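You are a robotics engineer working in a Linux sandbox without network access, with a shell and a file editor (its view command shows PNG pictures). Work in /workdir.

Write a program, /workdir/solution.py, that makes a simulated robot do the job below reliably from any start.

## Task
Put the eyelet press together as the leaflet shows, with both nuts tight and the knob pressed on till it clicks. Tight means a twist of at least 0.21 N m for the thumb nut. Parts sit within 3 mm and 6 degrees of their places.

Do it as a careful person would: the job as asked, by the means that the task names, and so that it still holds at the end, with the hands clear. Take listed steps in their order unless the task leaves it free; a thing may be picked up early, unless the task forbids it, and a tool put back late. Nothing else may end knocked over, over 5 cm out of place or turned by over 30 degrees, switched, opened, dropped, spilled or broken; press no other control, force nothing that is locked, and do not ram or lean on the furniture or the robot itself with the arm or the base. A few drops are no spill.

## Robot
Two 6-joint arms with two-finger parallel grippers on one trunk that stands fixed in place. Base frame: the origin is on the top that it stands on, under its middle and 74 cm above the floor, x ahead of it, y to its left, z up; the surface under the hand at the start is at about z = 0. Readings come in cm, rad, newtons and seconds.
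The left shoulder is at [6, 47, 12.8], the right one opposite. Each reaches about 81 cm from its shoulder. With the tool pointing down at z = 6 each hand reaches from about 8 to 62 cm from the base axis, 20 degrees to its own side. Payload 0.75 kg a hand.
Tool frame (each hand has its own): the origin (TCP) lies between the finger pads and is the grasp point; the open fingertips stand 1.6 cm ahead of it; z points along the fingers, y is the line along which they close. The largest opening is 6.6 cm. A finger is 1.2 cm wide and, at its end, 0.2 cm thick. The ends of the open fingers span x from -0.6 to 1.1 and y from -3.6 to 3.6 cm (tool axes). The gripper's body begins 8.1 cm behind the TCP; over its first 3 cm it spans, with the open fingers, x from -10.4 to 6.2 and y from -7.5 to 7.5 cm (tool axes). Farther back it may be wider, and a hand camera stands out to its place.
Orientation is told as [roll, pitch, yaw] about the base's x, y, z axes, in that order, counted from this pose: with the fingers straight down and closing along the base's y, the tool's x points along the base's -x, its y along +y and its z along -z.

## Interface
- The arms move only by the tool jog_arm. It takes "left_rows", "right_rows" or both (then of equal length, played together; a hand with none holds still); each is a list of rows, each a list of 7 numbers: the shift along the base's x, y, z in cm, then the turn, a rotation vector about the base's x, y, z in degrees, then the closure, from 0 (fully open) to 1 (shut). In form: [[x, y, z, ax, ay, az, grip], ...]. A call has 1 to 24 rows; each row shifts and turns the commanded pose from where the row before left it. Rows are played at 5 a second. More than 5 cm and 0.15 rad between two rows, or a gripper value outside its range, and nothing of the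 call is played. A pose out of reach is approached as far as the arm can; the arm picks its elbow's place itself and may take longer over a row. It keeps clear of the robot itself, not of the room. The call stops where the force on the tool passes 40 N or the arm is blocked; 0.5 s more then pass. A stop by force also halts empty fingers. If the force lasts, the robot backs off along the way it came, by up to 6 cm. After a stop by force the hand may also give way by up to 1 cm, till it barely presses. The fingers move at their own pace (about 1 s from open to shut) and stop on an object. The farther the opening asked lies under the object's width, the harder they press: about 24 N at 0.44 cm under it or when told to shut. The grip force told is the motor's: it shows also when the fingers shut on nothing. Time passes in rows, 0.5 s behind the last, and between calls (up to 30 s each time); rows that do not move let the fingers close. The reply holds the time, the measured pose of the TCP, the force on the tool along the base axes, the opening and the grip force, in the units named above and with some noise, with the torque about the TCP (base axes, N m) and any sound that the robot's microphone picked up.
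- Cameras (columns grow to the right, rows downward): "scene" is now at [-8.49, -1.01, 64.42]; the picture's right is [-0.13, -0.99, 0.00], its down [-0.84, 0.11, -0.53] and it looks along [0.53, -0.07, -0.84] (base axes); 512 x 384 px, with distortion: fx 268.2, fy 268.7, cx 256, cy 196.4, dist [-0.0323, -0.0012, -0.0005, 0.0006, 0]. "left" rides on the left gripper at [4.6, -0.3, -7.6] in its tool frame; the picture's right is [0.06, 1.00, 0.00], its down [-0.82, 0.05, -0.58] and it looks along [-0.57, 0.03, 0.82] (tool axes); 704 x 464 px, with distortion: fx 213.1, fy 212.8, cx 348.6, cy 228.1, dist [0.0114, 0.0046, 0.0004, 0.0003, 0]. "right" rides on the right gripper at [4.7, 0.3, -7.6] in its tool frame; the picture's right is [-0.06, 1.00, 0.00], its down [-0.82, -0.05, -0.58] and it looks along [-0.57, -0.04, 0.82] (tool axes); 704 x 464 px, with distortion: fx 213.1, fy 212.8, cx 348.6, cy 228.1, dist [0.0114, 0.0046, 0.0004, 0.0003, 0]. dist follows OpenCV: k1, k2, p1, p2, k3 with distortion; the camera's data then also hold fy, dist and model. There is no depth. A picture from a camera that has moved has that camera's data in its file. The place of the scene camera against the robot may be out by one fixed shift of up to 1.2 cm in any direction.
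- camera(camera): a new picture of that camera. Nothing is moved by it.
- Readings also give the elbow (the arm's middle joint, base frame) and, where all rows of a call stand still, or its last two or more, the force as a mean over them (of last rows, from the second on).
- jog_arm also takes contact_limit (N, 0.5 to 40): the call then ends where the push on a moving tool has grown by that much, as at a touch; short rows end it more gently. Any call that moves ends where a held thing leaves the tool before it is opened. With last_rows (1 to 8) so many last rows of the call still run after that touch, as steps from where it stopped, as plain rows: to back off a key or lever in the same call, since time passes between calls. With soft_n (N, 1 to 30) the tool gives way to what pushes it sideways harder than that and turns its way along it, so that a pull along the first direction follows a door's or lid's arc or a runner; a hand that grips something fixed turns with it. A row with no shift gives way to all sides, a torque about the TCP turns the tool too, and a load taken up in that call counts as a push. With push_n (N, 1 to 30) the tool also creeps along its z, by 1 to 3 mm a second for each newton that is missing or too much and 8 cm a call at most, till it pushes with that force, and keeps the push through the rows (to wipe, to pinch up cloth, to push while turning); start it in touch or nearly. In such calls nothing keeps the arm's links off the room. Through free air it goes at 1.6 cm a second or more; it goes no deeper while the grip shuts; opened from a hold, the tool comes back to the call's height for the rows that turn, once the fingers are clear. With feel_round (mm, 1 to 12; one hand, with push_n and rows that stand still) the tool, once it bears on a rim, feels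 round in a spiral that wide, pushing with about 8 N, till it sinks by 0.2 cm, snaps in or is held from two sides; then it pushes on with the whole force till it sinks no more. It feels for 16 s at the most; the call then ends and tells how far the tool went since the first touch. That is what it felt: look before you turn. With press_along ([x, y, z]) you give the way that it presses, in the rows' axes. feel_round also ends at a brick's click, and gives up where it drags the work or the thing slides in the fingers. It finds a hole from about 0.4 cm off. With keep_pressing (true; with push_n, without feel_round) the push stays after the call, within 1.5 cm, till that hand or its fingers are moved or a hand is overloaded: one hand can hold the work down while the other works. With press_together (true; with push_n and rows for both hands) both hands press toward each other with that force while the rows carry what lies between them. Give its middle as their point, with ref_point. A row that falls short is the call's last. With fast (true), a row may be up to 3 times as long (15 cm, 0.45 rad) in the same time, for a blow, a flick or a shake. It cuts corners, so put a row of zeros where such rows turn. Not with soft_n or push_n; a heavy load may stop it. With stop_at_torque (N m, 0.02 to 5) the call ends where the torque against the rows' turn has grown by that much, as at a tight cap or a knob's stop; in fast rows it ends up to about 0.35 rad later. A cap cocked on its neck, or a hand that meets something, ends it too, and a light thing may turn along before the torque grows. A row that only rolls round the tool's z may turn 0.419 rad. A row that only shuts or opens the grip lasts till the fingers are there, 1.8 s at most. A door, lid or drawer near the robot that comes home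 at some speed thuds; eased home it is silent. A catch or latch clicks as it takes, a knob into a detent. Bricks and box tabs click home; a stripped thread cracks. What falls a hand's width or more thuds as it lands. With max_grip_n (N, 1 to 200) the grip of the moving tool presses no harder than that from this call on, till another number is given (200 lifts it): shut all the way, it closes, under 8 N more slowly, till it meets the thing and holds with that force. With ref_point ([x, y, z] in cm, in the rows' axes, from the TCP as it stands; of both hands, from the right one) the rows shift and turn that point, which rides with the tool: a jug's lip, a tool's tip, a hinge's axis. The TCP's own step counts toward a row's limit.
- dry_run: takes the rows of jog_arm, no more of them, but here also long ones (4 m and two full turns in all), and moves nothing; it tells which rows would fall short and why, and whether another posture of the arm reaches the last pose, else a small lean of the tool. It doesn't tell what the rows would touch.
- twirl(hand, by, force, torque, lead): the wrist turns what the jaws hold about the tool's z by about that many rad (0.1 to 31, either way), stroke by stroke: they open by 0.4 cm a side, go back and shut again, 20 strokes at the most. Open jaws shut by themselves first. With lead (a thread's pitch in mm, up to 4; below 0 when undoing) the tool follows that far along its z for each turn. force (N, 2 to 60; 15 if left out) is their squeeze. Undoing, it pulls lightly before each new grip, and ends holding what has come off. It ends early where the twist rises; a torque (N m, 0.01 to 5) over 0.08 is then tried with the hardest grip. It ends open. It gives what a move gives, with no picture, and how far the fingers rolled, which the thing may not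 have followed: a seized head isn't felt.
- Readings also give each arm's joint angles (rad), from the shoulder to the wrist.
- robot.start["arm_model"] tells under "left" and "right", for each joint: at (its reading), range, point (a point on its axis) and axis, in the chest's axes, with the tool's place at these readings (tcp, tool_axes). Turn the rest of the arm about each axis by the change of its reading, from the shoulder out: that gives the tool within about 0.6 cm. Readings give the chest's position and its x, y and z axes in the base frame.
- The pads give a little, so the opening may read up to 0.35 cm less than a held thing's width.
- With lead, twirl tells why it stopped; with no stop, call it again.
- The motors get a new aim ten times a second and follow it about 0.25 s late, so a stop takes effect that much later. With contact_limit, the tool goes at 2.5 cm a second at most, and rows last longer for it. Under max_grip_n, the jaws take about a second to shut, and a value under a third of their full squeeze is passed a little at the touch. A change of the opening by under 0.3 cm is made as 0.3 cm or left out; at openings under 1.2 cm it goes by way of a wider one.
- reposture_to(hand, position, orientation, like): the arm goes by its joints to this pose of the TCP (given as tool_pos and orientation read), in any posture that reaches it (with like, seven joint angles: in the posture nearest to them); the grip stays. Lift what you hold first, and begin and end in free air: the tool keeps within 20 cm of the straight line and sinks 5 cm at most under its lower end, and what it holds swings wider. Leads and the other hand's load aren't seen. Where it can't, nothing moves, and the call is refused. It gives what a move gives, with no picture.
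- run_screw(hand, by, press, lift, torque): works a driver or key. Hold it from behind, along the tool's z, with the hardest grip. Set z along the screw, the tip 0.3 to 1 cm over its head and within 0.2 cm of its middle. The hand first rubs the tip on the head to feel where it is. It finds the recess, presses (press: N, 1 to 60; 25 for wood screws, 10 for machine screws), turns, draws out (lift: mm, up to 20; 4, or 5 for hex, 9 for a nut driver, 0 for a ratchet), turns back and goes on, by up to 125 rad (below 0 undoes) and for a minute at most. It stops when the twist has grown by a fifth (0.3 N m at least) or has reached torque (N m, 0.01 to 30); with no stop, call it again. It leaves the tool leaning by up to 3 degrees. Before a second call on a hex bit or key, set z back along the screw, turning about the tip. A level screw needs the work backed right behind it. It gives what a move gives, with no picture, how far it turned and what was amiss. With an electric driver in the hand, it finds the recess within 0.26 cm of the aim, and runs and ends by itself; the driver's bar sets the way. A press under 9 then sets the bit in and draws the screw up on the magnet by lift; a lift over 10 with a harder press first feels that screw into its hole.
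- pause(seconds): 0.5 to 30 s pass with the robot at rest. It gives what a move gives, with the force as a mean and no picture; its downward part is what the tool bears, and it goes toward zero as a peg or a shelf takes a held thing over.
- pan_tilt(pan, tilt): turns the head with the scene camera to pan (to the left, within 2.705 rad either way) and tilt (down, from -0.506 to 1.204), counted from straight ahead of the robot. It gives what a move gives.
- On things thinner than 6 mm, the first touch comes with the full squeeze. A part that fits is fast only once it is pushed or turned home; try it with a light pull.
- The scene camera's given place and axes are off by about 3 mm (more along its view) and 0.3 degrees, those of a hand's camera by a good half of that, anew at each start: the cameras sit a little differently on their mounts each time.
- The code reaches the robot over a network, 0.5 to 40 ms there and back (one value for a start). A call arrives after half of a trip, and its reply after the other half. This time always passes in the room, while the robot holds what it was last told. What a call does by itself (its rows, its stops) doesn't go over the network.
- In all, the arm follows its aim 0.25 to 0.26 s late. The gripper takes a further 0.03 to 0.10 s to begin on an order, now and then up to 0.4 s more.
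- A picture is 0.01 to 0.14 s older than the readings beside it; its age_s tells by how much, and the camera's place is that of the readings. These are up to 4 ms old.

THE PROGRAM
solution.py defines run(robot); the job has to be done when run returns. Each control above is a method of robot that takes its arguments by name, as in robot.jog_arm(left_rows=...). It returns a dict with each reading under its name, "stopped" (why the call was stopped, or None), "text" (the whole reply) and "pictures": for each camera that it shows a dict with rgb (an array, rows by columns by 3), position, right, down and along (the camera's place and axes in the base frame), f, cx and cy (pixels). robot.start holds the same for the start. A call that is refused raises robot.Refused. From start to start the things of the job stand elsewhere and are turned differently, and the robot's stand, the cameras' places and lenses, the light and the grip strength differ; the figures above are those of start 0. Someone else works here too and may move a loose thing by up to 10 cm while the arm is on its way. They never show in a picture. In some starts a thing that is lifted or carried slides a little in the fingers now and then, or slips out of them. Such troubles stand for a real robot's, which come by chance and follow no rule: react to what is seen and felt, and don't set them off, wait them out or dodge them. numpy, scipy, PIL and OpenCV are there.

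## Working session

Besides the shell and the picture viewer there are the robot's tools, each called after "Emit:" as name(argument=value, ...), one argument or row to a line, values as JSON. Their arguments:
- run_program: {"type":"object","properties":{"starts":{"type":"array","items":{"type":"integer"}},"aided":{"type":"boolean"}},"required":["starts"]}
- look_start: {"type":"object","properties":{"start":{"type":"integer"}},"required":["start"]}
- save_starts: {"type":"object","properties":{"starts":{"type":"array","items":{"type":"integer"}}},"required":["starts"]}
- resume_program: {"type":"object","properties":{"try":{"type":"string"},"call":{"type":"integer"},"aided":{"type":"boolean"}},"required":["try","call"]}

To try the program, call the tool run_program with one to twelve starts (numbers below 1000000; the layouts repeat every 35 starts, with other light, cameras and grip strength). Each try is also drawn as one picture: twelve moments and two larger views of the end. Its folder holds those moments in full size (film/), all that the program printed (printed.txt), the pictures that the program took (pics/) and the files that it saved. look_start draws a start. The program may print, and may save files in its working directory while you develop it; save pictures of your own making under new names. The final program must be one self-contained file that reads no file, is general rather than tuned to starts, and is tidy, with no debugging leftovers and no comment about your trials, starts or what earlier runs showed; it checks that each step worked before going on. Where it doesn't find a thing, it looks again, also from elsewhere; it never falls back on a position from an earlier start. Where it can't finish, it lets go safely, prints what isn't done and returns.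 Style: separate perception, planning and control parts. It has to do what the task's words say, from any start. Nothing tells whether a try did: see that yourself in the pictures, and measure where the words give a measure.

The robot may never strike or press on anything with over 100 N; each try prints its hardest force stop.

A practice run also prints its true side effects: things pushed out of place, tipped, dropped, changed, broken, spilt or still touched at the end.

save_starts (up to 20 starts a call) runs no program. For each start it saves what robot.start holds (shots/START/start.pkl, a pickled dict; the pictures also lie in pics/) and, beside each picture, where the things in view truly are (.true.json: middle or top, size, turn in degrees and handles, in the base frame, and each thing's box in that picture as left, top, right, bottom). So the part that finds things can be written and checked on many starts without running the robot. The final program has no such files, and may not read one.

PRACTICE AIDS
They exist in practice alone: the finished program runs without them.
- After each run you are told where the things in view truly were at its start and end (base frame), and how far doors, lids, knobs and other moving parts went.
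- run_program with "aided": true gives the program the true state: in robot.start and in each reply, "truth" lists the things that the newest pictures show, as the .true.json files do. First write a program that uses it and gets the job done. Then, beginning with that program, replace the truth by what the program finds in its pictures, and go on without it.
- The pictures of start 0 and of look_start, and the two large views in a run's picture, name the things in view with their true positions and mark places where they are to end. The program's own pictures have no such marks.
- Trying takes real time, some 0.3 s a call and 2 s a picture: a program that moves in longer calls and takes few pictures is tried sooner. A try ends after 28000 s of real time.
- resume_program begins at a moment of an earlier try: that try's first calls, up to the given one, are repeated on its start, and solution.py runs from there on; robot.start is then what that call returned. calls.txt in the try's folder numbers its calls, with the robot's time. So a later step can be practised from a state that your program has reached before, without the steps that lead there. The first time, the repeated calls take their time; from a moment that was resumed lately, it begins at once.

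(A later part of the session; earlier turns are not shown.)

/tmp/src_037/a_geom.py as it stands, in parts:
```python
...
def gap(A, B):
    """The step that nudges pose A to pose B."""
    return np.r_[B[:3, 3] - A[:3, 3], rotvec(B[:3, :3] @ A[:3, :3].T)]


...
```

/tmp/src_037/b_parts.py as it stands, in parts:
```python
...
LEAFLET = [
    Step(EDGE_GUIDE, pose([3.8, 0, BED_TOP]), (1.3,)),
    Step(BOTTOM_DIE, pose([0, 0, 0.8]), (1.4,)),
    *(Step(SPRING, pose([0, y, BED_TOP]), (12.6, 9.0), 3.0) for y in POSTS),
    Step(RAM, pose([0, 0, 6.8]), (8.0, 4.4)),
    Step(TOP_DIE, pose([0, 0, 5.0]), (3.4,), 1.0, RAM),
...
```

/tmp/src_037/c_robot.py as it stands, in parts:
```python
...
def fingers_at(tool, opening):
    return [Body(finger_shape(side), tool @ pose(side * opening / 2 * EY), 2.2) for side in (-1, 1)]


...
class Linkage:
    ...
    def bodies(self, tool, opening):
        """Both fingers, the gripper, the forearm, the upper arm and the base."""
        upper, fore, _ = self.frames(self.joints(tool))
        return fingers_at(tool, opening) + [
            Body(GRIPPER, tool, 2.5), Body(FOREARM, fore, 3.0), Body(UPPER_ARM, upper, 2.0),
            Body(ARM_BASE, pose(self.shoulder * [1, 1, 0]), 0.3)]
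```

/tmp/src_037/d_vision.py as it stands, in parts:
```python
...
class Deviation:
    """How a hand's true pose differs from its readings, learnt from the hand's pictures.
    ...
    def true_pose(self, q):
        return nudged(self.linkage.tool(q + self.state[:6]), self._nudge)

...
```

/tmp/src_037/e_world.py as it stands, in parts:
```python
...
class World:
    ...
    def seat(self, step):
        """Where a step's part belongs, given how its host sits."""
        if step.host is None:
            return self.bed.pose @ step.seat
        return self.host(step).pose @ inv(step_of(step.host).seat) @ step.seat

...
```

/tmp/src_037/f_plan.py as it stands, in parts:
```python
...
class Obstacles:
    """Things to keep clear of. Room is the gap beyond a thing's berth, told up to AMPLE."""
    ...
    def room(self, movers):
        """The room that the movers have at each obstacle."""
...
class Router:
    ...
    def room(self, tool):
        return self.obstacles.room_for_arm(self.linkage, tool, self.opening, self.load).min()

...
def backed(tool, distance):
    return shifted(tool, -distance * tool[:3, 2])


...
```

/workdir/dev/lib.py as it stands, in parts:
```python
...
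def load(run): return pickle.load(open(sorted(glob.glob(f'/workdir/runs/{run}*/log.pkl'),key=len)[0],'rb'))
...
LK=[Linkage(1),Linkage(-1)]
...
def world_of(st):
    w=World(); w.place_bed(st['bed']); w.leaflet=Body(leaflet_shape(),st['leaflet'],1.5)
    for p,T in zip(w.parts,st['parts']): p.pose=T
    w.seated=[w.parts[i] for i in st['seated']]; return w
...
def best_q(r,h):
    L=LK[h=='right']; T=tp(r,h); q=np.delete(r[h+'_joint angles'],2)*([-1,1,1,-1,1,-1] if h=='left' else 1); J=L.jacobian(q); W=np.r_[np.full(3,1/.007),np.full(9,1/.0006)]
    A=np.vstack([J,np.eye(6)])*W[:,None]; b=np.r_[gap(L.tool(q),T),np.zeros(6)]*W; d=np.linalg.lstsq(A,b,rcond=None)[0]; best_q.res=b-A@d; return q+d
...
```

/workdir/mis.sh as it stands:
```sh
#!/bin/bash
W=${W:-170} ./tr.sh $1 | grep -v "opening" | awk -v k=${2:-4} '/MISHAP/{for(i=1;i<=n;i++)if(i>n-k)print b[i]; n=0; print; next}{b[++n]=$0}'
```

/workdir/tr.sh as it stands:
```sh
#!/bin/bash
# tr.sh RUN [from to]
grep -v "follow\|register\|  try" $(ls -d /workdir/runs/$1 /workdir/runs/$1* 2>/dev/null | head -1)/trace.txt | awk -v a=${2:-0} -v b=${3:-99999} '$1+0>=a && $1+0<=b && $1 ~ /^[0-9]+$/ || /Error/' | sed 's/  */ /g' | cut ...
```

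Emit:
run_program(
  starts=[111,116,119,120,121,122,123,124,125,126,136,139],
)

```text
start 111: the program ran to its end; ended at 1131 s after 776 calls; force stops 2, the hardest at 40 N; side effects: none; picture: runs/037_start111/film.png
truly, at the start (base frame, cm): bottom die middle [32.0, 8.0, 5.2], turned -90.0 degrees; edge guide middle [28.4, 29.6, 1.8], turned -14.0 degrees; return spring middle [13.3, 15.7, 2.3], turned -127.0 degrees; return spring middle [17.6, 27.6, 3.2], turned -153.0 degrees; ram bar middle [47.5, 18.0, 1.7], turned 77.0 degrees; top die middle [38.2, 27.6, 3.2], turned -24.0 degrees; press head middle [46.2, -38.4, 4.0], turned -126.0 degrees; plunger middle [35.3, 14.2, 3.4], turned -32.0 degrees; cam lever middle [46.3, -18.3, 5.5], turned 60.0 degrees; pivot pin middle [33.6, -34.0, 3.1], turned -92.0 degrees; thumb nut middle [21.1, -29.0, 1.7], turned 88.0 degrees; thumb nut middle [20.0, -13.1, 1.7], turned -148.0 degrees; lever knob middle [21.7, -43.8, 2.7], turned 92.0 degrees; packing card middle [57.5, 69.8, 6.4], turned 0.0 degrees; packing card middle [57.5, 73.4, 6.4], turned 0.0 degrees; press bed middle [29.0, -8.0, 8.3], turned -90.0 degrees
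truly, at the end (base frame, cm): bottom die middle [28.5, -6.9, 3.4], turned -147.0 degrees; edge guide middle [32.3, -6.9, 4.0], turned 90.0 degrees; return spring middle [28.6, -0.8, 5.4], turned -76.0 degrees; return spring middle [28.6, -13.1, 5.4], turned 2.0 degrees; ram bar middle [28.5, -6.8, 8.5], turned 90.0 degrees; top die middle [28.5, -6.8, 8.2], turned -39.0 degrees; press head middle [28.5, -6.9, 15.2], turned -90.0 degrees; plunger middle [28.4, -6.9, 13.0], turned -170.0 degrees; cam lever middle [28.5, -7.0, 20.1], turned 90.0 degrees; pivot pin middle [27.8, -7.0, 17.0], turned -90.0 degrees; thumb nut middle [28.5, -13.1, 14.6], turned 72.0 degrees; thumb nut middle [28.5, -0.7, 14.6], turned 92.0 degrees; lever knob middle [28.5, -7.0, 25.3], turned -104.0 degrees; lining middle [12.9, -80.6, 1.5], its own corners [[9.1, -83.6, 0.1], [4.1, -76.9, 0.1], [9.2, -76.7, 2.8], [21.1, -88.1, 0.1]], 31% lying open
edge guide: stopped in row 7 (left hand): the force on the tool passed its limit at 40 N (the readings are from after the stop); the commanded pose is now the measured one
edge guide: stopped in row 7 (left hand): the force on the tool passed its limit at 40 N (the readings are from after the stop); the commanded pose is now the measured one
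return spring: the return spring is not where it was
thumb nut twisted to 0.58 N m
thumb nut twisted to 0.59 N m
The eyelet press is put together.

start 116: the program ran to its end; ended at 1071 s after 724 calls; force stops 0; side effects: none; picture: runs/037_start116/film.png
truly, at the start (base frame, cm): bottom die middle [32.0, 18.0, 5.2], turned -90.0 degrees; edge guide middle [17.9, 27.3, 1.8], turned -71.0 degrees; return spring middle [16.1, 0.9, 2.3], turned 135.0 degrees; return spring middle [19.7, 19.3, 3.2], turned -25.0 degrees; ram bar middle [42.5, 27.0, 1.7], turned -90.0 degrees; top die middle [31.4, 37.4, 3.2], turned -21.0 degrees; press head middle [47.2, -23.0, 4.0], turned -94.0 degrees; plunger middle [46.7, 26.8, 3.4], turned -91.0 degrees; cam lever middle [39.3, 3.9, 5.5], turned -5.0 degrees; pivot pin middle [33.6, -24.0, 3.1], turned -92.0 degrees; thumb nut middle [26.1, -21.1, 1.7], turned 141.0 degrees; thumb nut middle [16.5, -19.1, 1.0], turned 44.0 degrees; lever knob middle [9.7, -29.7, 1.8], turned -70.0 degrees; press bed middle [29.0, 2.0, 8.3], turned -90.0 degrees; press kit board middle [34.0, 2.0, 2.5], turned -90.0 degrees; press leaflet middle [61.7, 3.5, 13.3], turned -90.0 degrees
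truly, at the end (base frame, cm): bottom die middle [29.0, 2.1, 3.4], turned -107.0 degrees; edge guide middle [32.8, 2.1, 4.0], turned -90.0 degrees; return spring middle [29.1, -4.1, 5.4], turned 121.0 degrees; return spring middle [29.0, 8.2, 5.4], turned -65.0 degrees; ram bar middle [29.0, 2.1, 8.5], turned -90.0 degrees; press head middle [29.0, 2.1, 15.2], turned -90.0 degrees; plunger middle [29.0, 2.1, 13.0], turned -55.0 degrees; cam lever middle [29.0, 2.0, 20.1], turned 90.0 degrees; pivot pin middle [28.3, 2.1, 17.0], turned -89.0 degrees; thumb nut middle [29.0, 8.3, 14.6], turned 71.0 degrees; thumb nut middle [29.0, -4.1, 14.6], turned 81.0 degrees; lever knob middle [29.0, 2.0, 25.3], turned 35.0 degrees; lining middle [12.9, -70.6, 1.5], its own corners [[9.1, -73.6, 0.1], [4.1, -66.9, 0.1], [9.2, -66.7, 2.8], [21.1, -78.1, 0.1]], 31% lying open
top die: the top die is not where it was
thumb nut twisted to 0.48 N m
thumb nut: the thumb nut is held awkwardly
thumb nut: the thumb nut is held awkwardly
thumb nut twisted to 0.48 N m
The eyelet press is put together.

start 119: the program ran to its end; ended at 1095 s after 744 calls; force stops 0; side effects: none; picture: runs/037_start119/film.png
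truly, at the start (base frame, cm): bottom die middle [32.0, 18.0, 5.2], turned -90.0 degrees; edge guide middle [28.3, 37.6, 1.8], turned -36.0 degrees; return spring middle [18.4, 24.9, 3.2], turned 47.0 degrees; return spring middle [25.6, 23.0, 3.2], turned 151.0 degrees; ram bar middle [43.1, 26.4, 1.7], turned 77.0 degrees; top die middle [50.3, 27.9, 3.2], turned -44.0 degrees; press head middle [49.2, -30.2, 4.0], turned 127.0 degrees; plunger middle [39.5, 38.2, 3.4], turned -73.0 degrees; cam lever middle [39.3, 10.9, 5.5], turned -148.0 degrees; pivot pin middle [33.6, -24.0, 3.1], turned -92.0 degrees; thumb nut middle [18.1, -9.9, 1.7], turned 39.0 degrees; thumb nut middle [24.3, -12.5, 1.7], turned 69.0 degrees; lever knob middle [8.6, -27.1, 1.8], turned 132.0 degrees; press bed middle [29.0, 2.0, 8.3], turned -90.0 degrees; press kit board middle [34.0, 2.0, 2.5], turned -90.0 degrees; press leaflet middle [62.5, 2.0, 13.3], turned -90.0 degrees
truly, at the end (base frame, cm): bottom die middle [29.0, 2.0, 3.4], turned -98.0 degrees; edge guide middle [32.8, 2.1, 4.0], turned -90.0 degrees; return spring middle [29.0, -4.2, 5.4], turned 104.0 degrees; return spring middle [29.0, 8.1, 5.4], turned 151.0 degrees; ram bar middle [29.0, 2.0, 8.5], turned 90.0 degrees; press head middle [29.1, 2.0, 15.2], turned -90.0 degrees; plunger middle [29.1, 2.0, 13.0], turned -57.0 degrees; cam lever middle [29.1, 1.9, 20.1], turned -90.0 degrees; pivot pin middle [28.4, 1.9, 17.0], turned -90.0 degrees; thumb nut middle [29.0, 8.2, 14.6], turned 28.0 degrees; thumb nut middle [29.0, -4.2, 14.6], turned 58.0 degrees; lever knob middle [29.1, 1.9, 25.3], turned -105.0 degrees; lining middle [12.9, -70.6, 1.5], its own corners [[9.1, -73.6, 0.1], [4.1, -66.9, 0.1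], [9.2, -66.7, 2.8], [21.1, -78.1, 0.1]], 31% lying open
return spring: something is in the way of the left hand
thumb nut twisted to 0.48 N m
thumb nut: the thumb nut is not where it was
thumb nut twisted to 0.44 N m
The eyelet press is put together.

start 120: the program ran to its end; ended at 989 s after 700 calls; force stops 0; side effects: none; picture: runs/037_start120/film.png
truly, at the start (base frame, cm): bottom die middle [27.0, 18.0, 5.2], turned -90.0 degrees; edge guide middle [21.0, 32.4, 1.8], turned -45.0 degrees; return spring middle [14.2, 34.1, 3.2], turned 49.0 degrees; return spring middle [21.0, 17.1, 3.2], turned 75.0 degrees; ram bar middle [35.0, 36.8, 1.7], turned -160.0 degrees; top die middle [32.4, 26.0, 3.2], turned 30.0 degrees; press head middle [33.5, -30.1, 4.0], turned 14.0 degrees; plunger middle [42.1, 26.6, 3.4], turned 102.0 degrees; cam lever middle [43.3, -3.5, 5.5], turned -133.0 degrees; pivot pin middle [28.6, -24.0, 3.1], turned -92.0 degrees; thumb nut middle [9.0, -10.7, 0.8], turned 16.0 degrees; thumb nut middle [13.6, -0.4, 1.7], turned -62.0 degrees; lever knob middle [3.5, -31.4, 1.5], turned -89.0 degrees; press bed middle [24.0, 2.0, 8.3], turned -90.0 degrees; press kit board middle [29.0, 2.0, 2.5], turned -90.0 degrees; press leaflet middle [57.3, 2.2, 13.3], turned -91.0 degrees
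truly, at the end (base frame, cm): bottom die middle [24.0, 2.0, 3.4], turned -90.0 degrees; edge guide middle [27.8, 2.0, 4.0], turned -90.0 degrees; return spring middle [24.0, -4.1, 5.4], turned -94.0 degrees; return spring middle [24.1, 8.3, 5.4], turned 45.0 degrees; ram bar middle [24.1, 2.0, 8.5], turned 90.0 degrees; press head middle [24.0, 2.1, 15.2], turned 90.0 degrees; plunger middle [24.0, 2.0, 13.0], turned 124.0 degrees; cam lever middle [24.0, 2.1, 20.1], turned -90.0 degrees; pivot pin middle [23.3, 2.0, 17.0], turned -90.0 degrees; thumb nut middle [24.0, -4.2, 14.6], turned -35.0 degrees; thumb nut middle [24.0, 8.2, 14.6], turned -64.0 degrees; lever knob middle [24.0, 2.1, 25.3], turned -17.0 degrees; lining middle [7.9, -70.6, 1.5], its own corners [[4.1, -73.6, 0.1], [-0.9, -66.9, 0.1], [4.2, -66.7, 2.8], [16.1, -78.1, 0.1]], 31% lying open; roll of pouch cloth middle [50.4, -70.0, 4.2], turned -180.0 degrees
thumb nut twisted to 0.50 N m
thumb nut twisted to 0.65 N m
The eyelet press is put together.

start 121: the program ran to its end; ended at 1037 s after 695 calls; force stops 0; side effects: none; picture: runs/037_start121/film.png
truly, at the start (base frame, cm): bottom die middle [27.0, 13.0, 5.2], turned -90.0 degrees; edge guide middle [-1.3, 31.3, 0.9], turned 71.0 degrees; return spring middle [14.1, 32.6, 3.2], turned 174.0 degrees; return spring middle [13.9, 19.2, 3.2], turned -164.0 degrees; ram bar middle [37.1, 26.8, 1.7], turned 95.0 degrees; top die middle [43.2, 23.9, 3.2], turned 32.0 degrees; press head middle [39.8, -27.3, 4.0], turned -73.0 degrees; plunger middle [26.8, 34.2, 3.4], turned -69.0 degrees; cam lever middle [30.9, -22.6, 5.5], turned -10.0 degrees; pivot pin middle [28.6, -29.0, 3.1], turned -92.0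 degrees; thumb nut middle [11.5, -16.3, 1.0], turned -100.0 degrees; thumb nut middle [10.8, -4.9, 0.8], turned -152.0 degrees; lever knob middle [14.2, -34.8, 2.7], turned -47.0 degrees; press bed middle [24.0, -3.0, 8.3], turned -90.0 degrees; press kit board middle [29.0, -3.0, 2.5], turned -90.0 degrees; press leaflet middle [57.8, -2.7, 13.3], turned -90.0 degrees
truly, at the end (base frame, cm): bottom die middle [24.0, -2.9, 3.4], turned -91.0 degrees; return spring middle [24.1, -9.1, 5.4], turned -52.0 degrees; return spring middle [24.0, 3.3, 5.4], turned -124.0 degrees; ram bar middle [24.0, -2.9, 8.5], turned 90.0 degrees; press head middle [24.1, -2.9, 15.2], turned -90.0 degrees; cam lever middle [24.1, -3.0, 20.1], turned 90.0 degrees; pivot pin middle [23.4, -3.0, 17.0], turned -90.0 degrees; thumb nut middle [24.0, -9.2, 14.6], turned -66.0 degrees; thumb nut middle [24.0, 3.2, 14.6], turned 119.0 degrees; lever knob middle [24.1, -3.0, 25.3], turned -166.0 degrees; lining middle [7.9, -75.6, 1.5], its own corners [[4.1, -78.6, 0.1], [-0.9, -71.9, 0.1], [4.2, -71.7, 2.8], [16.1, -83.1, 0.1]], 31% lying open; roll of pouch cloth middle [50.4, -75.0, 4.2], turned -180.0 degrees; packing card middle [52.5, 74.8, 6.4], turned 0.0 degrees
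thumb nut twisted to 0.55 N m
thumb nut twisted to 0.44 N m
The eyelet press is put together.

start 122: the program ran to its end; ended at 1079 s after 743 calls; force stops 0; side effects: none; picture: runs/037_start122/film.png
truly, at the start (base frame, cm): bottom die middle [32.0, 13.0, 5.2], turned -90.0 degrees; edge guide middle [26.2, 34.0, 1.8], turned -50.0 degrees; return spring middle [12.0, 14.3, 2.3], turned 104.0 degrees; return spring middle [20.8, 15.2, 3.2], turned 79.0 degrees; ram bar middle [47.2, 28.1, 1.7], turned -22.0 degrees; top die middle [32.8, 34.6, 3.2], turned -116.0 degrees; press head middle [49.1, -34.8, 4.0], turned 114.0 degrees; plunger middle [38.7, 20.7, 3.4], turned -155.0 degrees; cam lever middle [41.6, -16.5, 5.5], turned 21.0 degrees; pivot pin middle [33.6, -29.0, 3.1], turned -92.0 degrees; thumb nut middle [10.9, -16.4, 0.8], turned 159.0 degrees; thumb nut middle [16.0, -27.5, 0.8], turned 66.0 degrees; lever knob middle [20.6, -39.4, 2.7], turned 69.0 degrees; packing card middle [57.5, 74.8, 6.4], turned 0.0 degrees; packing card middle [57.5, 78.4, 6.4], turned 0.0 degrees; packing card middle [57.5, 82.0, 6.4], turned 0.0 degrees
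truly, at the end (base frame, cm): bottom die middle [29.1, -3.0, 3.4], turned -89.0 degrees; edge guide middle [32.9, -2.9, 4.0], turned -90.0 degrees; return spring middle [29.1, -9.1, 5.4], turned 75.0 degrees; return spring middle [29.1, 3.3, 5.4], turned 47.0 degrees; ram bar middle [29.1, -2.9, 8.5], turned -90.0 degrees; top die middle [29.0, -3.0, 8.2], turned -146.0 degrees; press head middle [29.0, -3.0, 15.2], turned -90.0 degrees; plunger middle [29.0, -2.9, 13.0], turned 34.0 degrees; cam lever middle [29.1, -2.9, 20.1], turned 90.0 degrees; pivot pin middle [28.3, -3.0, 17.0], turned -90.0 degrees; thumb nut middle [29.0, -9.2, 14.6], turned 85.0 degrees; thumb nut middle [29.1, 3.2, 14.6], turned -129.0 degrees; lever knob middle [29.1, -2.9, 25.3], turned -33.0 degrees; lining middle [12.9, -75.6, 1.5], its own corners [[9.1, -78.6, 0.1], [4.1, -71.9, 0.1], [9.1, -71.7, 2.8], [21.1, -83.1, 0.1]], 31% lying open
thumb nut: the thumb nut is not where it was
thumb nut twisted to 0.44 N m
thumb nut twisted to 0.50 N m
The eyelet press is put together.

start 123: the program ran to its end; ended at 1044 s after 717 calls; force stops 0; side effects: none; picture: runs/037_start123/film.png
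truly, at the start (base frame, cm): bottom die middle [32.0, 18.0, 5.2], turned -90.0 degrees; edge guide middle [1.7, 27.7, 0.9], turned -114.0 degrees; return spring middle [22.2, 30.1, 3.2], turned -150.0 degrees; return spring middle [11.2, 23.8, 2.3], turned -146.0 degrees; ram bar middle [48.1, 33.4, 1.7], turned -98.0 degrees; top die middle [41.7, 26.0, 3.2], turned 173.0 degrees; press head middle [46.0, -29.0, 4.0], turned -104.0 degrees; plunger middle [34.6, 29.0, 3.5], turned 100.0 degrees; cam lever middle [44.1, -4.0, 5.5], turned 81.0 degrees; pivot pin middle [33.6, -24.0, 3.1], turned -92.0 degrees; thumb nut middle [17.9, -0.1, 1.7], turned 124.0 degrees; thumb nut middle [16.9, -5.2, 1.3], turned -89.0 degrees; lever knob middle [19.6, -32.6, 2.7], turned -137.0 degrees; press bed middle [29.0, 2.0, 8.3], turned -90.0 degrees; press kit board middle [34.0, 2.0, 2.5], turned -90.0 degrees; press leaflet middle [62.0, 1.0, 13.3], turned -90.0 degrees
truly, at the end (base frame, cm): bottom die middle [29.1, 2.1, 3.4], turned -95.0 degrees; edge guide middle [32.9, 2.1, 4.0], turned -90.0 degrees; return spring middle [29.0, 8.3, 5.4], turned -97.0 degrees; return spring middle [29.1, -4.1, 5.4], turned 157.0 degrees; ram bar middle [29.1, 2.1, 8.5], turned -90.0 degrees; top die middle [29.1, 2.1, 8.2], turned 141.0 degrees; press head middle [29.1, 2.2, 15.2], turned -90.0 degrees; plunger middle [29.1, 2.2, 13.0], turned 175.0 degrees; cam lever middle [29.2, 2.1, 20.1], turned 90.0 degrees; pivot pin middle [28.4, 2.1, 17.0], turned -90.0 degrees; thumb nut middle [29.1, 8.3, 14.6], turned 117.0 degrees; thumb nut middle [29.1, -4.1, 14.6], turned -34.0 degrees; lever knob middle [29.2, 2.1, 25.3], turned 27.0 degrees; lining middle [12.9, -70.6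, 1.5], its own corners [[9.1, -73.6, 0.1], [4.1, -66.9, 0.1], [9.2, -66.7, 2.8], [21.1, -78.1, 0.1]], 31% lying open
edge guide: the edge guide is not where it was
thumb nut twisted to 0.44 N m
thumb nut twisted to 0.50 N m
The eyelet press is put together.

start 124: the program ran to its end; ended at 1025 s after 730 calls; force stops 0; side effects: none; picture: runs/037_start124/film.png
truly, at the start (base frame, cm): bottom die middle [32.0, 18.0, 5.2], turned -90.0 degrees; edge guide middle [15.5, 22.4, 1.5], turned 145.0 degrees; return spring middle [25.6, 36.7, 3.2], turned -13.0 degrees; return spring middle [21.4, 35.3, 3.2], turned -41.0 degrees; ram bar middle [42.5, 27.0, 1.7], turned -90.0 degrees; top die middle [49.8, 29.7, 3.2], turned -57.0 degrees; press head middle [41.5, -28.9, 4.0], turned -180.0 degrees; plunger middle [35.9, 37.5, 3.4], turned -84.0 degrees; cam lever middle [41.3, -17.5, 5.5], turned -124.0 degrees; pivot pin middle [33.6, -24.0, 3.1], turned -92.0 degrees; thumb nut middle [9.5, -10.3, 0.8], turned -147.0 degrees; thumb nut middle [22.0, -15.2, 1.7], turned 84.0 degrees; lever knob middle [12.2, -26.3, 1.8], turned 88.0 degrees; press bed middle [29.0, 2.0, 8.3], turned -90.0 degrees; press kit board middle [34.0, 2.0, 2.5], turned -90.0 degrees; press leaflet middle [62.9, 8.6, 13.3], turned -91.0 degrees
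truly, at the end (base frame, cm): bottom die middle [29.1, 2.0, 3.4], turned -104.0 degrees; edge guide middle [32.9, 2.1, 4.0], turned 90.0 degrees; return spring middle [29.1, -4.1, 5.4], turned -130.0 degrees; return spring middle [29.1, 8.3, 5.4], turned -171.0 degrees; ram bar middle [29.1, 2.0, 8.5], turned -90.0 degrees; press head middle [29.1, 2.1, 15.2], turned -90.0 degrees; plunger middle [29.0, 2.1, 13.0], turned -72.0 degrees; cam lever middle [29.1, 2.1, 20.1], turned -90.0 degrees; pivot pin middle [28.4, 2.2, 17.0], turned -90.0 degrees; thumb nut middle [29.0, -4.2, 14.6], turned 161.0 degrees; thumb nut middle [29.1, 8.2, 14.6], turned 62.0 degrees; lever knob middle [29.1, 2.1, 25.3], turned 166.0 degrees; lining middle [12.9, -70.6, 1.5], its own corners [[9.1, -73.6, 0.1], [4.1, -66.9, 0.1], [9.1, -66.7, 2.8], [21.1, -78.1, 0.1]], 31% lying open
thumb nut twisted to 0.38 N m
thumb nut twisted to 0.36 N m
The eyelet press is put together.

start 125: the program ran to its end; ended at 992 s after 689 calls; force stops 0; side effects: none; picture: runs/037_start125/film.png
truly, at the start (base frame, cm): bottom die middle [32.0, 13.0, 5.2], turned -90.0 degrees; edge guide middle [18.8, 27.6, 1.8], turned 46.0 degrees; return spring middle [9.2, 15.5, 2.3], turned 2.0 degrees; return spring middle [24.6, 17.6, 3.2], turned -128.0 degrees; ram bar middle [48.3, 23.8, 1.7], turned -17.0 degrees; top die middle [35.0, 28.7, 3.2], turned -115.0 degrees; press head middle [46.6, -36.5, 4.0], turned 39.0 degrees; plunger middle [40.5, 33.2, 3.4], turned -176.0 degrees; cam lever middle [43.3, 4.1, 5.5], turned -167.0 degrees; pivot pin middle [33.6, -29.0, 3.1], turned -92.0 degrees; thumb nut middle [8.2, -16.2, 0.8], turned 134.0 degrees; thumb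 nut middle [11.3, -24.0, 0.8], turned 174.0 degrees; lever knob middle [14.0, -31.0, 1.8], turned -75.0 degrees; press bed middle [29.0, -3.0, 8.3], turned -90.0 degrees; press kit board middle [34.0, -3.0, 2.5], turned -90.0 degrees; press leaflet middle [62.5, -3.0, 13.3], turned -90.0 degrees
truly, at the end (base frame, cm): bottom die middle [29.0, -3.0, 3.4], turned -94.0 degrees; return spring middle [28.9, -9.1, 5.4], turned -24.0 degrees; return spring middle [29.0, 3.2, 5.4], turned -162.0 degrees; ram bar middle [28.9, -3.0, 8.5], turned -90.0 degrees; press head middle [29.0, -3.0, 15.2], turned 90.0 degrees; plunger middle [28.9, -2.9, 13.0], turned 34.0 degrees; cam lever middle [29.0, -2.9, 20.1], turned -90.0 degrees; pivot pin middle [28.3, -2.9, 17.0], turned -90.0 degrees; thumb nut middle [29.0, 3.3, 14.6], turned 108.0 degrees; thumb nut middle [29.0, -9.1, 14.6], turned 150.0 degrees; lever knob middle [29.0, -2.9, 25.3], turned 150.0 degrees; lining middle [12.9, -75.6, 1.5], its own corners [[9.1, -78.6, 0.1], [4.1, -71.9, 0.1], [9.1, -71.7, 2.8], [21.1, -83.1, 0.1]], 31% lying open
thumb nut twisted to 0.46 N m
thumb nut twisted to 0.54 N m
The eyelet press is put together.

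start 126: the program ran to its end; ended at 1095 s after 757 calls; force stops 0; side effects: none; picture: runs/037_start126/film.png
truly, at the start (base frame, cm): bottom die middle [32.0, 18.0, 5.2], turned -90.0 degrees; edge guide middle [29.1, 32.9, 1.8], turned 31.0 degrees; return spring middle [14.2, 21.2, 2.3], turned -131.0 degrees; return spring middle [19.5, 29.9, 3.2], turned 11.0 degrees; ram bar middle [38.8, 38.2, 1.7], turned 92.0 degrees; top die middle [47.3, 32.2, 3.2], turned 161.0 degrees; press head middle [47.3, -29.4, 4.0], turned 18.0 degrees; plunger middle [47.1, 26.4, 3.4], turned 170.0 degrees; cam lever middle [40.1, -16.1, 5.5], turned -62.0 degrees; pivot pin middle [33.6, -24.0, 3.1], turned -92.0 degrees; thumb nut middle [16.5, -2.3, 1.1], turned 119.0 degrees; thumb nut middle [19.4, -9.3, 1.7], turned 127.0 degrees; lever knob middle [7.5, -32.8, 1.5], turned 97.0 degrees; press bed middle [29.0, 2.0, 8.3], turned -90.0 degrees; press kit board middle [34.0, 2.0, 2.5], turned -90.0 degrees; press leaflet middle [62.5, 1.4, 13.3], turned -88.0 degrees
truly, at the end (base frame, cm): bottom die middle [29.1, 1.9, 3.4], turned -102.0 degrees; return spring middle [29.2, 8.2, 5.4], turned -164.0 degrees; return spring middle [29.0, -4.2, 5.4], turned 94.0 degrees; ram bar middle [29.1, 1.9, 8.5], turned 90.0 degrees; press head middle [29.1, 2.0, 15.2], turned 90.0 degrees; cam lever middle [29.2, 2.1, 20.1], turned -90.0 degrees; pivot pin middle [28.5, 2.0, 17.0], turned -90.0 degrees; thumb nut middle [29.1, 8.2, 14.6], turned 152.0 degrees; thumb nut middle [29.1, -4.2, 14.6], turned -164.0 degrees; lever knob middle [29.2, 2.1, 25.3], turned -133.0 degrees; lining middle [12.9, -70.6, 1.5], its own corners [[9.1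, -73.6, 0.1], [4.1, -66.9, 0.1], [9.2, -66.7, 2.8], [21.1, -78.1, 0.1]], 31% lying open
thumb nut twisted to 0.37 N m
thumb nut: stopped in row 4 (right hand): the held thing left the tool; the commanded pose is now the measured one
thumb nut twisted to 0.42 N m
The eyelet press is put together.

start 136: the program ran to its end; ended at 1277 s after 795 calls; force stops 0; side effects: none; picture: runs/037_start136/film.png
truly, at the start (base frame, cm): bottom die middle [22.0, 18.0, 5.2], turned -90.0 degrees; edge guide middle [2.4, 19.6, 0.9], turned -12.0 degrees; return spring middle [14.2, 31.7, 3.2], turned -56.0 degrees; return spring middle [-0.3, 32.5, 2.3], turned 72.0 degrees; ram bar middle [35.6, 33.5, 1.7], turned -164.0 degrees; top die middle [32.5, 25.2, 3.2], turned -156.0 degrees; press head middle [27.1, -34.9, 4.0], turned -85.0 degrees; plunger middle [24.1, 39.3, 3.4], turned 12.0 degrees; cam lever middle [35.1, -9.1, 5.5], turned 22.0 degrees; pivot pin middle [23.6, -24.0, 3.1], turned -92.0 degrees; thumb nut middle [5.9, -4.4, 1.3], turned -84.0 degrees; thumb nut middle [16.0, -19.5, 1.7], turned -161.0 degrees; lever knob middle [11.5, -25.5, 2.7], turned 160.0 degrees; press leaflet middle [52.6, 3.7, 13.3], turned -92.0 degrees; press kit board middle [24.0, 2.0, 2.5], turned -90.0 degrees; press bed middle [19.0, 2.0, 8.3], turned -90.0 degrees
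truly, at the end (base frame, cm): bottom die middle [19.0, 2.0, 3.4], turned -87.0 degrees; edge guide middle [22.9, 1.9, 4.0], turned -90.0 degrees; return spring middle [19.1, 8.1, 5.4], turned 19.0 degrees; return spring middle [19.1, -4.3, 5.4], turned -1.0 degrees; ram bar middle [19.1, 2.0, 8.5], turned 90.0 degrees; press head middle [19.1, 1.9, 15.2], turned -90.0 degrees; cam lever middle [19.1, 1.8, 20.1], turned 90.0 degrees; pivot pin middle [18.4, 1.8, 17.0], turned -90.0 degrees; thumb nut middle [19.1, 8.2, 14.6], turned -111.0 degrees; thumb nut middle [19.0, -4.2, 14.6], turned 176.0 degrees; lever knob middle [19.1, 1.8, 25.3], turned -156.0 degrees; lining middle [2.9, -70.6, 1.5], its own corners [[-0.9, -73.6, 0.1], [-5.9, -66.9, 0.1], [-0.9, -66.7, 2.8], [11.1, -78.1, 0.1]], 31% lying open; roll of pouch cloth middle [45.4, -70.0, 4.2], turned -180.0 degrees; packing card middle [47.5, 79.8, 6.4], turned 0.0 degrees
return spring: the return spring does not sit in its place
thumb nut: something is in the way of the left hand
thumb nut twisted to 0.42 N m
thumb nut twisted to 0.45 N m
lever knob: stopped in row 10 (right hand): the held thing left the tool; the commanded pose is now the measured one
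The eyelet press is put together.

start 139: the program ran to its end; ended at 1093 s after 740 calls; force stops 0; side effects: none; picture: runs/037_start139/film.png
truly, at the start (base frame, cm): bottom die middle [32.0, 8.0, 5.2], turned -90.0 degrees; edge guide middle [15.9, 30.3, 0.7], turned 65.0 degrees; return spring middle [27.4, 12.4, 3.2], turned 105.0 degrees; return spring middle [18.4, 19.6, 3.2], turned -116.0 degrees; ram bar middle [49.6, 16.1, 1.7], turned -2.0 degrees; top die middle [37.6, 28.3, 3.2], turned -160.0 degrees; press head middle [41.5, -39.7, 4.0], turned 0.0 degrees; plunger middle [34.6, 18.4, 3.5], turned 28.0 degrees; cam lever middle [45.2, 2.5, 5.5], turned -81.0 degrees; pivot pin middle [33.6, -34.0, 3.1], turned -92.0 degrees; thumb nut middle [22.7, -20.9, 1.7], turned 66.0 degrees; thumb nut middle [17.9, -27.2, 1.7], turned 17.0 degrees; lever knob middle [21.3, -44.8, 2.7], turned 166.0 degrees; packing card middle [57.5, 69.8, 6.4], turned 0.0 degrees; packing card middle [57.5, 73.4, 6.4], turned 0.0 degrees; packing card middle [57.5, 77.0, 6.4], turned 0.0 degrees
truly, at the end (base frame, cm): bottom die middle [29.0, -8.0, 3.4], turned -149.0 degrees; return spring middle [29.0, -1.9, 5.4], turned 81.0 degrees; return spring middle [29.0, -14.1, 5.4], turned 84.0 degrees; ram bar middle [29.0, -8.1, 8.5], turned -90.0 degrees; press head middle [29.1, -8.1, 15.2], turned 90.0 degrees; plunger middle [29.1, -8.1, 13.0], turned 169.0 degrees; cam lever middle [29.1, -7.9, 20.1], turned -90.0 degrees; pivot pin middle [28.4, -8.0, 17.0], turned -90.0 degrees; thumb nut middle [29.0, -1.8, 14.6], turned 10.0 degrees; thumb nut middle [29.0, -14.2, 14.6], turned -5.0 degrees; lever knob middle [29.1,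 -7.9, 25.3], turned 92.0 degrees; lining middle [12.9, -80.6, 1.5], its own corners [[9.1, -83.6, 0.1], [4.1, -76.9, 0.1], [9.2, -76.7, 2.8], [21.1, -88.1, 0.1]], 31% lying open
thumb nut twisted to 0.54 N m
thumb nut twisted to 0.54 N m
The eyelet press is put together.
```

```bash
cd /workdir; grep -v "register\|  try" runs/037_start111/trace.txt | awk '$1+0>=38 && $1+0<=150' | grep -v "follow" | sed 's/  */ /g' | cut -c1-200 | head -24; grep -B3 MISHAP runs/037_start111/trace.txt | sed 's/  */ /g' | cut -c1-120 | head -10
```

```text
38 INVENTORY 14 views 631s gui:105 die:110 spr:119 spr:115 bar:105 die:112 hea:109 nut:112 nut:111 plu:113 lev:103 pin:115/117 kno:110
38 STEP 0 edge guide real 831
38 plan L 1.1749999999999998 | [27.3 30. 3. ] lean 20 az 166 q5 -16 | [32.6 -8.8 5.2] lean 20 az -90 q5 -148 Seat 8.0s
39 opening left 2.50 -> 2.46
41 refit edge guide [ -0.1 -0.7 0.1 mm 0.0 -0.0 0.1] 1.06 at [ -6.1 376.1 0.5 mm 0.0 0.0 75.6] [41]
42 > dry_run every row is in reach
44 refit edge guide [ -0.0 0.0 0.0 mm -0.0 0.0 -0.0] 1.06 at [ -6.1 376.2 0.5 mm -0.0 0.0 75.5] [44]
45 aim -1,4,2 | 0.0 0.2 -0.1 F 1.5 0.1 1.8
47 slide -5,0,102 -2,3,-2 | 0.0 0.1 -0.0 F 0.2 -0.2 1.4
48 opening left 0.00 -> 1.28
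53 refit edge guide [ -0.1 0.4 -0.6 mm -0.0 -0.0 0.2] 1.01 at [ 35.6 0.3 56.7 mm -0.2 -0.1 -0.0] [52, 53]
58 aim 10,7,7 -17,-14,3 18,7,-4 3,0,-2 | -0.1 -0.1 0.1 F 0.0 -0.3 1.0
59 slide 6,5,2 | -0.1 -0.1 0.2 F -0.3 -2.4 1.1
60 slide 4,2,-5 | -0.1 -0.2 0.3 F 0.8 0.7 0.8
62 slide 5,1,20 5,-3,9 | -0.3 -0.3 0.2 F 1.7 -2.4 7.8
63 opening left 2.13 -> 2.08
64 > jog_arm stops so far: 1, the hardest at 40 N | stopped in row 7 (left hand): the force on the tool passed its limit at 40 N (the readings are from after the stop); the commanded pose is now the m
64 !! MISHAP stopped in row 7 (left hand): the force on the tool passed its limit at 40 N (the readings are from after the stop); the commanded pose is now the measured one
65 > reposture_to stops so far: 1, the hardest at 40 N
66 > reposture_to stops so far: 1, the hardest at 40 N
67 > jog_arm stops so far: 1, the hardest at 40 N
67 opening left 6.60 -> 6.58
68 > jog_arm stops so far: 2, the hardest at 40 N | stopped in row 7 (left hand): the force on the tool passed its limit at 40 N (the readings are from after the stop); the commanded pose is now the m
68 !! MISHAP stopped in row 7 (left hand): the force on the tool passed its limit at 40 N (the readings are from after the stop); the commanded pose is now the measured one
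62 slide 5,1,20 5,-3,9 | -0.3 -0.3 0.2 F 1.7 -2.4 7.8
63 opening left 2.13 -> 2.08
64 > jog_arm stops so far: 1, the hardest at 40 N | stopped in row 7 (left hand): the force on the tool passed its limit
64 !! MISHAP stopped in row 7 (left hand): the force on the tool passed its limit at 40 N (the readings are from after t
--
67 > jog_arm stops so far: 1, the hardest at 40 N
67 opening left 6.60 -> 6.58
68 > jog_arm stops so far: 2, the hardest at 40 N | stopped in row 7 (left hand): the force on the tool passed its limit
68 !! MISHAP stopped in row 7 (left hand): the force on the tool passed its limit at 40 N (the readings are from after t
--
```

```bash
cd /workdir && W=150 ./mis.sh 037_start116 9 | tail -21; W=150 ./mis.sh 037_start119 5 | head -7; W=150 ./mis.sh 037_start136 7 | head -18
```

```text
223 !! MISHAP the top die is not where it was
427 refit thumb nut [ -0.3 -0.6 -7.3 mm -0.2 -0.0 0.0] 0.99 at [ -0.2 62.1 130.7 mm -0.2 0.0 0.0] [426, 427]
427 STEP 8 thumb nut real 1762
427 plan R 0.0 | [ 17.3 -19.2 2. ] lean 0 az 13 q5 75 | [29.7 -4. 15.8] lean 0 az 0 q5 1 Seat 6.1s
430 refit thumb nut [ -0.0 -0.6 -0.2 mm -0.1 0.1 -0.0] 1.00 at [-123.6 -211.3 -7.0 mm 1.4 -15.0 -0.0] [430]
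431 > dry_run every row is in reach
433 refit thumb nut [ 0.1 0.3 -0.1 mm 0.7 0.2 0.2] 0.96 at [-123.5 -211.0 -7.1 mm 2.1 -14.9 0.0] [433]
434 aim 12,-6,10 | -0.0 -0.1 -0.2 F -0.2 0.3 2.9
436 slide 2,-3,101 -4,-10,-10 | 0.1 -0.1 0.5 F 1.4 0.7 1.9
444 refit thumb nut [ 0.0 -0.4 1.2 mm 1.1 -0.7 -0.0] 0.94 at [ 3.6 -61.3 171.2 mm 13.6 -8.1 -0.0] [443, 444]
444 !! MISHAP the thumb nut is held awkwardly
455 slide 7,-13,25 5,-13,15 | -0.1 0.2 -0.1 F -0.5 -1.3 4.7
459 refit thumb nut [ 2.7 3.0 -0.9 mm 0.4 0.2 0.2] 0.67 at [125.0 -136.5 2.0 mm 14.5 -13.8 0.0] [458, 459]
459 plan R 0.0 | [ 42.1 -11.6 2.9] lean 0 az 103 q5 -2 | [29.6 -4. 15.8] lean 0 az 0 q5 -29 Seat 4.1s
462 refit thumb nut [ -1.3 -1.9 -1.7 mm -15.2 12.8 -0.4] 0.92 at [123.7 -138.4 0.3 mm -0.7 -1.0 -0.0] [462]
463 > dry_run every row is in reach
465 refit thumb nut [ -0.1 -0.2 -0.2 mm 0.0 -0.0 0.0] 1.07 at [123.7 -138.6 0.1 mm -0.7 -1.0 0.0] [465]
466 aim 1,-1,-20 | -0.2 0.1 -0.1 F 4.9 6.2 -1.2
468 slide 8,2,80 14,9,7 | -0.2 0.1 -0.0 F 6.3 6.0 -0.9
475 refit thumb nut [ 0.1 -0.4 -0.6 mm -0.0 0.0 0.0] 1.04 at [ -1.0 -61.1 168.4 mm 20.0 0.0 0.0] [474, 475]
475 !! MISHAP the thumb nut is held awkwardly
107 aim -1,10,2 1,1,3 | -0.2 0.1 0.0 F -0.1 -0.5 0.6
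108 slide 1,6,-13 | 0.2 -0.1 0.3 F 0.6 0.0 1.2
109 slide -1,2,-9 | 0.0 -0.1 0.2 F -0.1 -1.0 1.0
112 slide 0,3,110 6,3,27 6,2,-8 | 0.2 0.2 -0.1 F 0.4 -0.1 1.5
114 refit return spring [ 0.9 0.2 -2.5 mm 0.2 0.1 -0.0] 0.71 at [ 1.9 62.9 116.6 mm 0.4 0.3 0.0] [113, 114]
116 !! MISHAP something is in the way of the left hand
426 stroke [ 0.13 -0.03 0.12 0.03 0.06 0.18 0.42] False [-0.01 0.15 0.04]
168 aim 9,5,-2 -5,-16,11 1,-15,4 -11,12,3 -6,-12,-2 6,-0,1 | -0.1 0.1 -0.1 F 0.7 -1.1 0.7
169 slide 16,-5,35 | -0.4 -0.4 0.3 F 0.5 0.1 5.6
173 aim 12,-3,2 7,11,3 -4,-0,5 | 0.2 -0.1 0.1 F 0.5 -1.4 1.1
174 slide -2,12,-2 | 0.3 -0.0 0.3 F 0.0 -1.3 0.9
175 slide -3,10,5 | 0.1 -0.0 0.3 F 0.0 -0.8 2.6
187 slide -7,17,760 -1,9,682 -4,7,614 -3,11,538 -4,9,464 -6,7,396 -7,5,321 -4,7,249 -8,6,183 -9,4,102 -10,8,31 -5,5,3 | 0.2 0.1 0.4 F -2.2 0.0 4.5
191 refit return spring [ 1.0 -0.5 -2.9 mm 0.1 -0.0 -0.0] 1.00 at [ 0.5 -62.0 18.7 mm 0.3 0.1 0.0] [190, 191]
191 !! MISHAP the return spring does not sit in its place
328 refit thumb nut [ -0.2 0.7 0.0 mm 0.0 -0.1 0.1] 1.03 at [-123.4 -62.7 5.0 mm 9.5 -89.5 0.0] [328]
329 > dry_run every row is in reach
331 refit thumb nut [ 0.1 0.5 0.3 mm 0.0 -0.0 0.3] 1.03 at [-123.3 -62.3 5.3 mm 10.0 -89.4 -0.0] [331]
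332 aim 5,-4,-6 | 0.1 -0.2 0.2 F 0.5 -9.2 0.1
334 > jog_arm left hand out of reach, approached as far as the arm can: row 2 (row 2: the arm would meet the robot's body; short by 0.4 cm and 0.0 rad
335 slide -1,3,98 -1,7,23 -0,8,22 | -0.1 0.0 -0.2 F 0.2 -3.1 2.3
342 refit thumb nut [ 0.1 -0.1 -3.2 mm -0.0 0.0 -0.0] 0.99 at [126.7 226.5 30.4 mm 63.5 -63.7 0.0] [341, 342]
344 !! MISHAP something is in the way of the left hand
700 plan R 0.0 | [ 11.4 -25.5 4.1] lean 20 az -18 q5 125 | [18.9 1.7 26.9] lean 20 az 75 q5 -0 Seat 0.8s
703 refit lever knob [ -0.4 1.3 -0.2 mm -0.0 -0.1 -0.0] 0.83 at [-75.2 -274.7 -0.9 mm -0.0 -0.1 0.0] [703]
```

```bash
cd /workdir && cat > dev/t43.py <<'E'
exec(open('/workdir/dev/lib.py').read())
log=load('037_start111')
es=[e for e in log if 'state' in e and e['n']<=63][-1]; st=es['state']; w=world_of(st); w.parts[0].pose=w.seat(LEAFLET[0])
dv=Deviation(LK[0]); dv.state=st['arms'][0]['state']
P={e['n']:dv.true_pose(best_q(e['r'],'left')) for e in log if e['call'] in('jog_arm','reposture_to') and 62<=e['n']<=75}
ob=Obstacles([w.bed])
for way in np.arange(0,6.1,1):
    T=backed(P[63],way); print(way,[round(ob.room([b])[0],2) for b in LK[0].bodies(T,2.08)[:4]],[round(Obstacles(w.things).room(fingers_at(T,g)).min(),2) for g in (0,2,4)])
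for e in log:
    if e.get('n') in P and 'r' in e:
        T=P[e['n']]; print(e['n'],e['call'],list(e['kw'])[0],gap(P[63],T),e['r']['left_ft_force'],e['r']['left_opening'],np.array([ob.room([b])[0] for b in LK[0].bodies(T,e['r']['left_opening'])[:4]]))
        if e['n'] in(64,68): print(np.cumsum(np.array(e['kw']['left_rows'])[:9,:6],0)[[1,3,5,6,-1]])
E
python3 dev/t43.py 2>&1 | sed 's/np.float64//g'; grep -v "  try" runs/037_start111/trace.txt | awk '$1+0>=69 && $1+0<=80' | grep -v "stops so far" | sed 's/  */ /g' | cut -c1-150; ls runs/037_start111/film
```

```text
0.0 [(-0.09), (-0.08), (0.37), (3.0)] [(-1.02), (-0.15), (-0.08)]
1.0 [(0.63), (0.54), (0.28), (3.0)] [(-1.02), (-0.14), (0.54)]
2.0 [(1.13), (0.38), (0.12), (3.0)] [(-0.2), (-0.15), (0.38)]
3.0 [(2.13), (0.09), (0.12), (3.0)] [(0.43), (0.09), (0.11)]
4.0 [(3.0), (-0.25), (0.12), (3.0)] [(0.38), (-0.25), (-0.18)]
5.0 [(3.0), (-0.34), (0.12), (3.0)] [(0.38), (-0.34), (-0.38)]
6.0 [(3.0), (-0.34), (0.49), (3.0)] [(0.38), (-0.34), (-0.38)]
62 jog_arm left_rows [ 0.17 -0.19  0.43 -0.01 -0.01  0.  ] [1.7, -2.4, 7.8] 1.28 [0.33 0.23 0.44 3.  ]
63 jog_arm left_rows [0. 0. 0. 0. 0. 0.] [-1.8, 3.1, 0.2] 2.08 [-0.09 -0.08  0.37  3.  ]
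64 jog_arm left_rows [-0.07  0.76  1.14  0.01  0.01 -0.  ] [-2.8, 6.0, -0.8] 2.08 [ 0.94  0.29 -0.1   3.  ]
[[ 0.22  0.47  1.98 -0.6  -0.35  0.12]
 [ 0.23  0.97  3.2  -0.56 -0.35  0.22]
 [ 0.23  1.47  4.43 -0.53 -0.35  0.32]
 [ 0.23  1.72  5.04 -0.51 -0.35  0.37]
 [ 0.23  1.72  5.04 -0.51 -0.35  0.37]]
65 reposture_to hand [-0.04  0.71  1.13  0.01  0.01  0.  ] [1.6, -3.4, -0.3] 2.08 [ 0.9   0.32 -0.06  3.  ]
66 reposture_to hand [-0.04  0.71  1.13  0.01  0.01  0.  ] [1.1, -1.7, -1.2] 2.08 [ 0.91  0.31 -0.07  3.  ]
67 jog_arm left_rows [-0.12  0.77  1.12  0.01  0.01  0.  ] [0.0, 1.5, -0.1] 6.58 [ 1.07  0.28 -0.1   3.  ]
68 jog_arm left_rows [-0.87  1.77  1.84  0.07  0.05  0.01] [1.0, -2.1, 0.0] 6.58 [ 1.39  0.32 -0.14  3.  ]
[[-0.28  0.67  2.42 -0.12  0.02  0.5 ]
 [-0.35  0.97  5.24 -0.95 -0.42  0.78]
 [-0.65  1.74  8.05 -0.94 -0.42  1.17]
 [-0.86  2.29 10.04 -0.94 -0.4   1.48]
 [-1.63  4.18 16.94 -1.02 -0.19  2.74]]
69 reposture_to hand [-0.87  1.85  1.84  0.07  0.05  0.01] [0.0, 1.5, -0.6] 6.58 [ 1.42  0.26 -0.18  3.  ]
70 reposture_to hand [-0.86  1.84  1.86  0.07  0.05  0.01] [-0.9, 0.9, -0.8] 6.58 [ 1.44  0.28 -0.17  3.  ]
71 jog_arm left_rows [-1.04  9.89 14.11 -0.29 -0.81 -1.79] [2.8, -4.9, 1.0] 6.58 [3. 3. 3. 3.]
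72 jog_arm left_rows [ 0.32 15.83  8.38 -0.01  1.64  2.68] [0.2, -0.8, 1.9] 6.58 [3. 3. 3. 3.]
72 follow left 34 [ 0.1 1.7 -0.6 mm 0.0 -0.1 0.1]
73 register [ 4.9 -1.3 0.3 mm -0.1 0.1 0.4] 0.63 460
74 register [ -0.2 0.3 -0.4 mm 0.0 0.1 0.0] 0.29 705
74 register [ 5.0 -11.6 -0.4 mm 0.0 -0.1 0.2] 0.82 665
74 refit edge guide [ -0.2 0.8 -0.1 mm 0.4 0.2 0.2] 0.94 at [ 38.3 0.4 22.0 mm 0.1 -0.1 0.4] [73, 74]
75 register [ 0.4 -9.6 -0.1 mm 0.1 -0.0 -0.3] 0.85 463
76 register [ 0.0 0.0 -0.0 mm 0.0 -0.0 0.0] 0.85 654
76 refit edge guide [ -0.4 0.0 0.1 mm -0.1 -0.0 -0.2] 1.04 at [ 37.8 0.5 22.2 mm -0.0 -0.1 0.2] [75, 76]
76 STEP 1 bottom die real 957
76 plan R 0.5 | [31.6 7.9 7. ] lean 20 az 57 q5 10 | [28.6 -7.9 5.2] lean 20 az 0 q5 80 Seat 7.4s
77 opening right 3.90 -> 3.90
78 follow left 12 [ -4.8 2.0 -1.2 mm -0.0 -0.1 -0.2]
79 follow right 14 [ 3.5 -2.1 0.7 mm -0.2 -0.1 -0.3]
80 register [ 0.2 0.4 0.3 mm -0.1 0.2 0.0] 0.83 300
80 refit bottom die [ 0.8 -0.7 0.2 mm 0.0 0.0 0.0] 0.97 at [ 30.8 159.4 26.6 mm 0.0 -0.0 -0.0] [80]
00_0s.png
01_26s.png
02_94s.png
03_133s.png
04_196s.png
05_257s.png
06_355s.png
07_493s.png
08_682s.png
09_840s.png
10_984s.png
11_1131s.png
```

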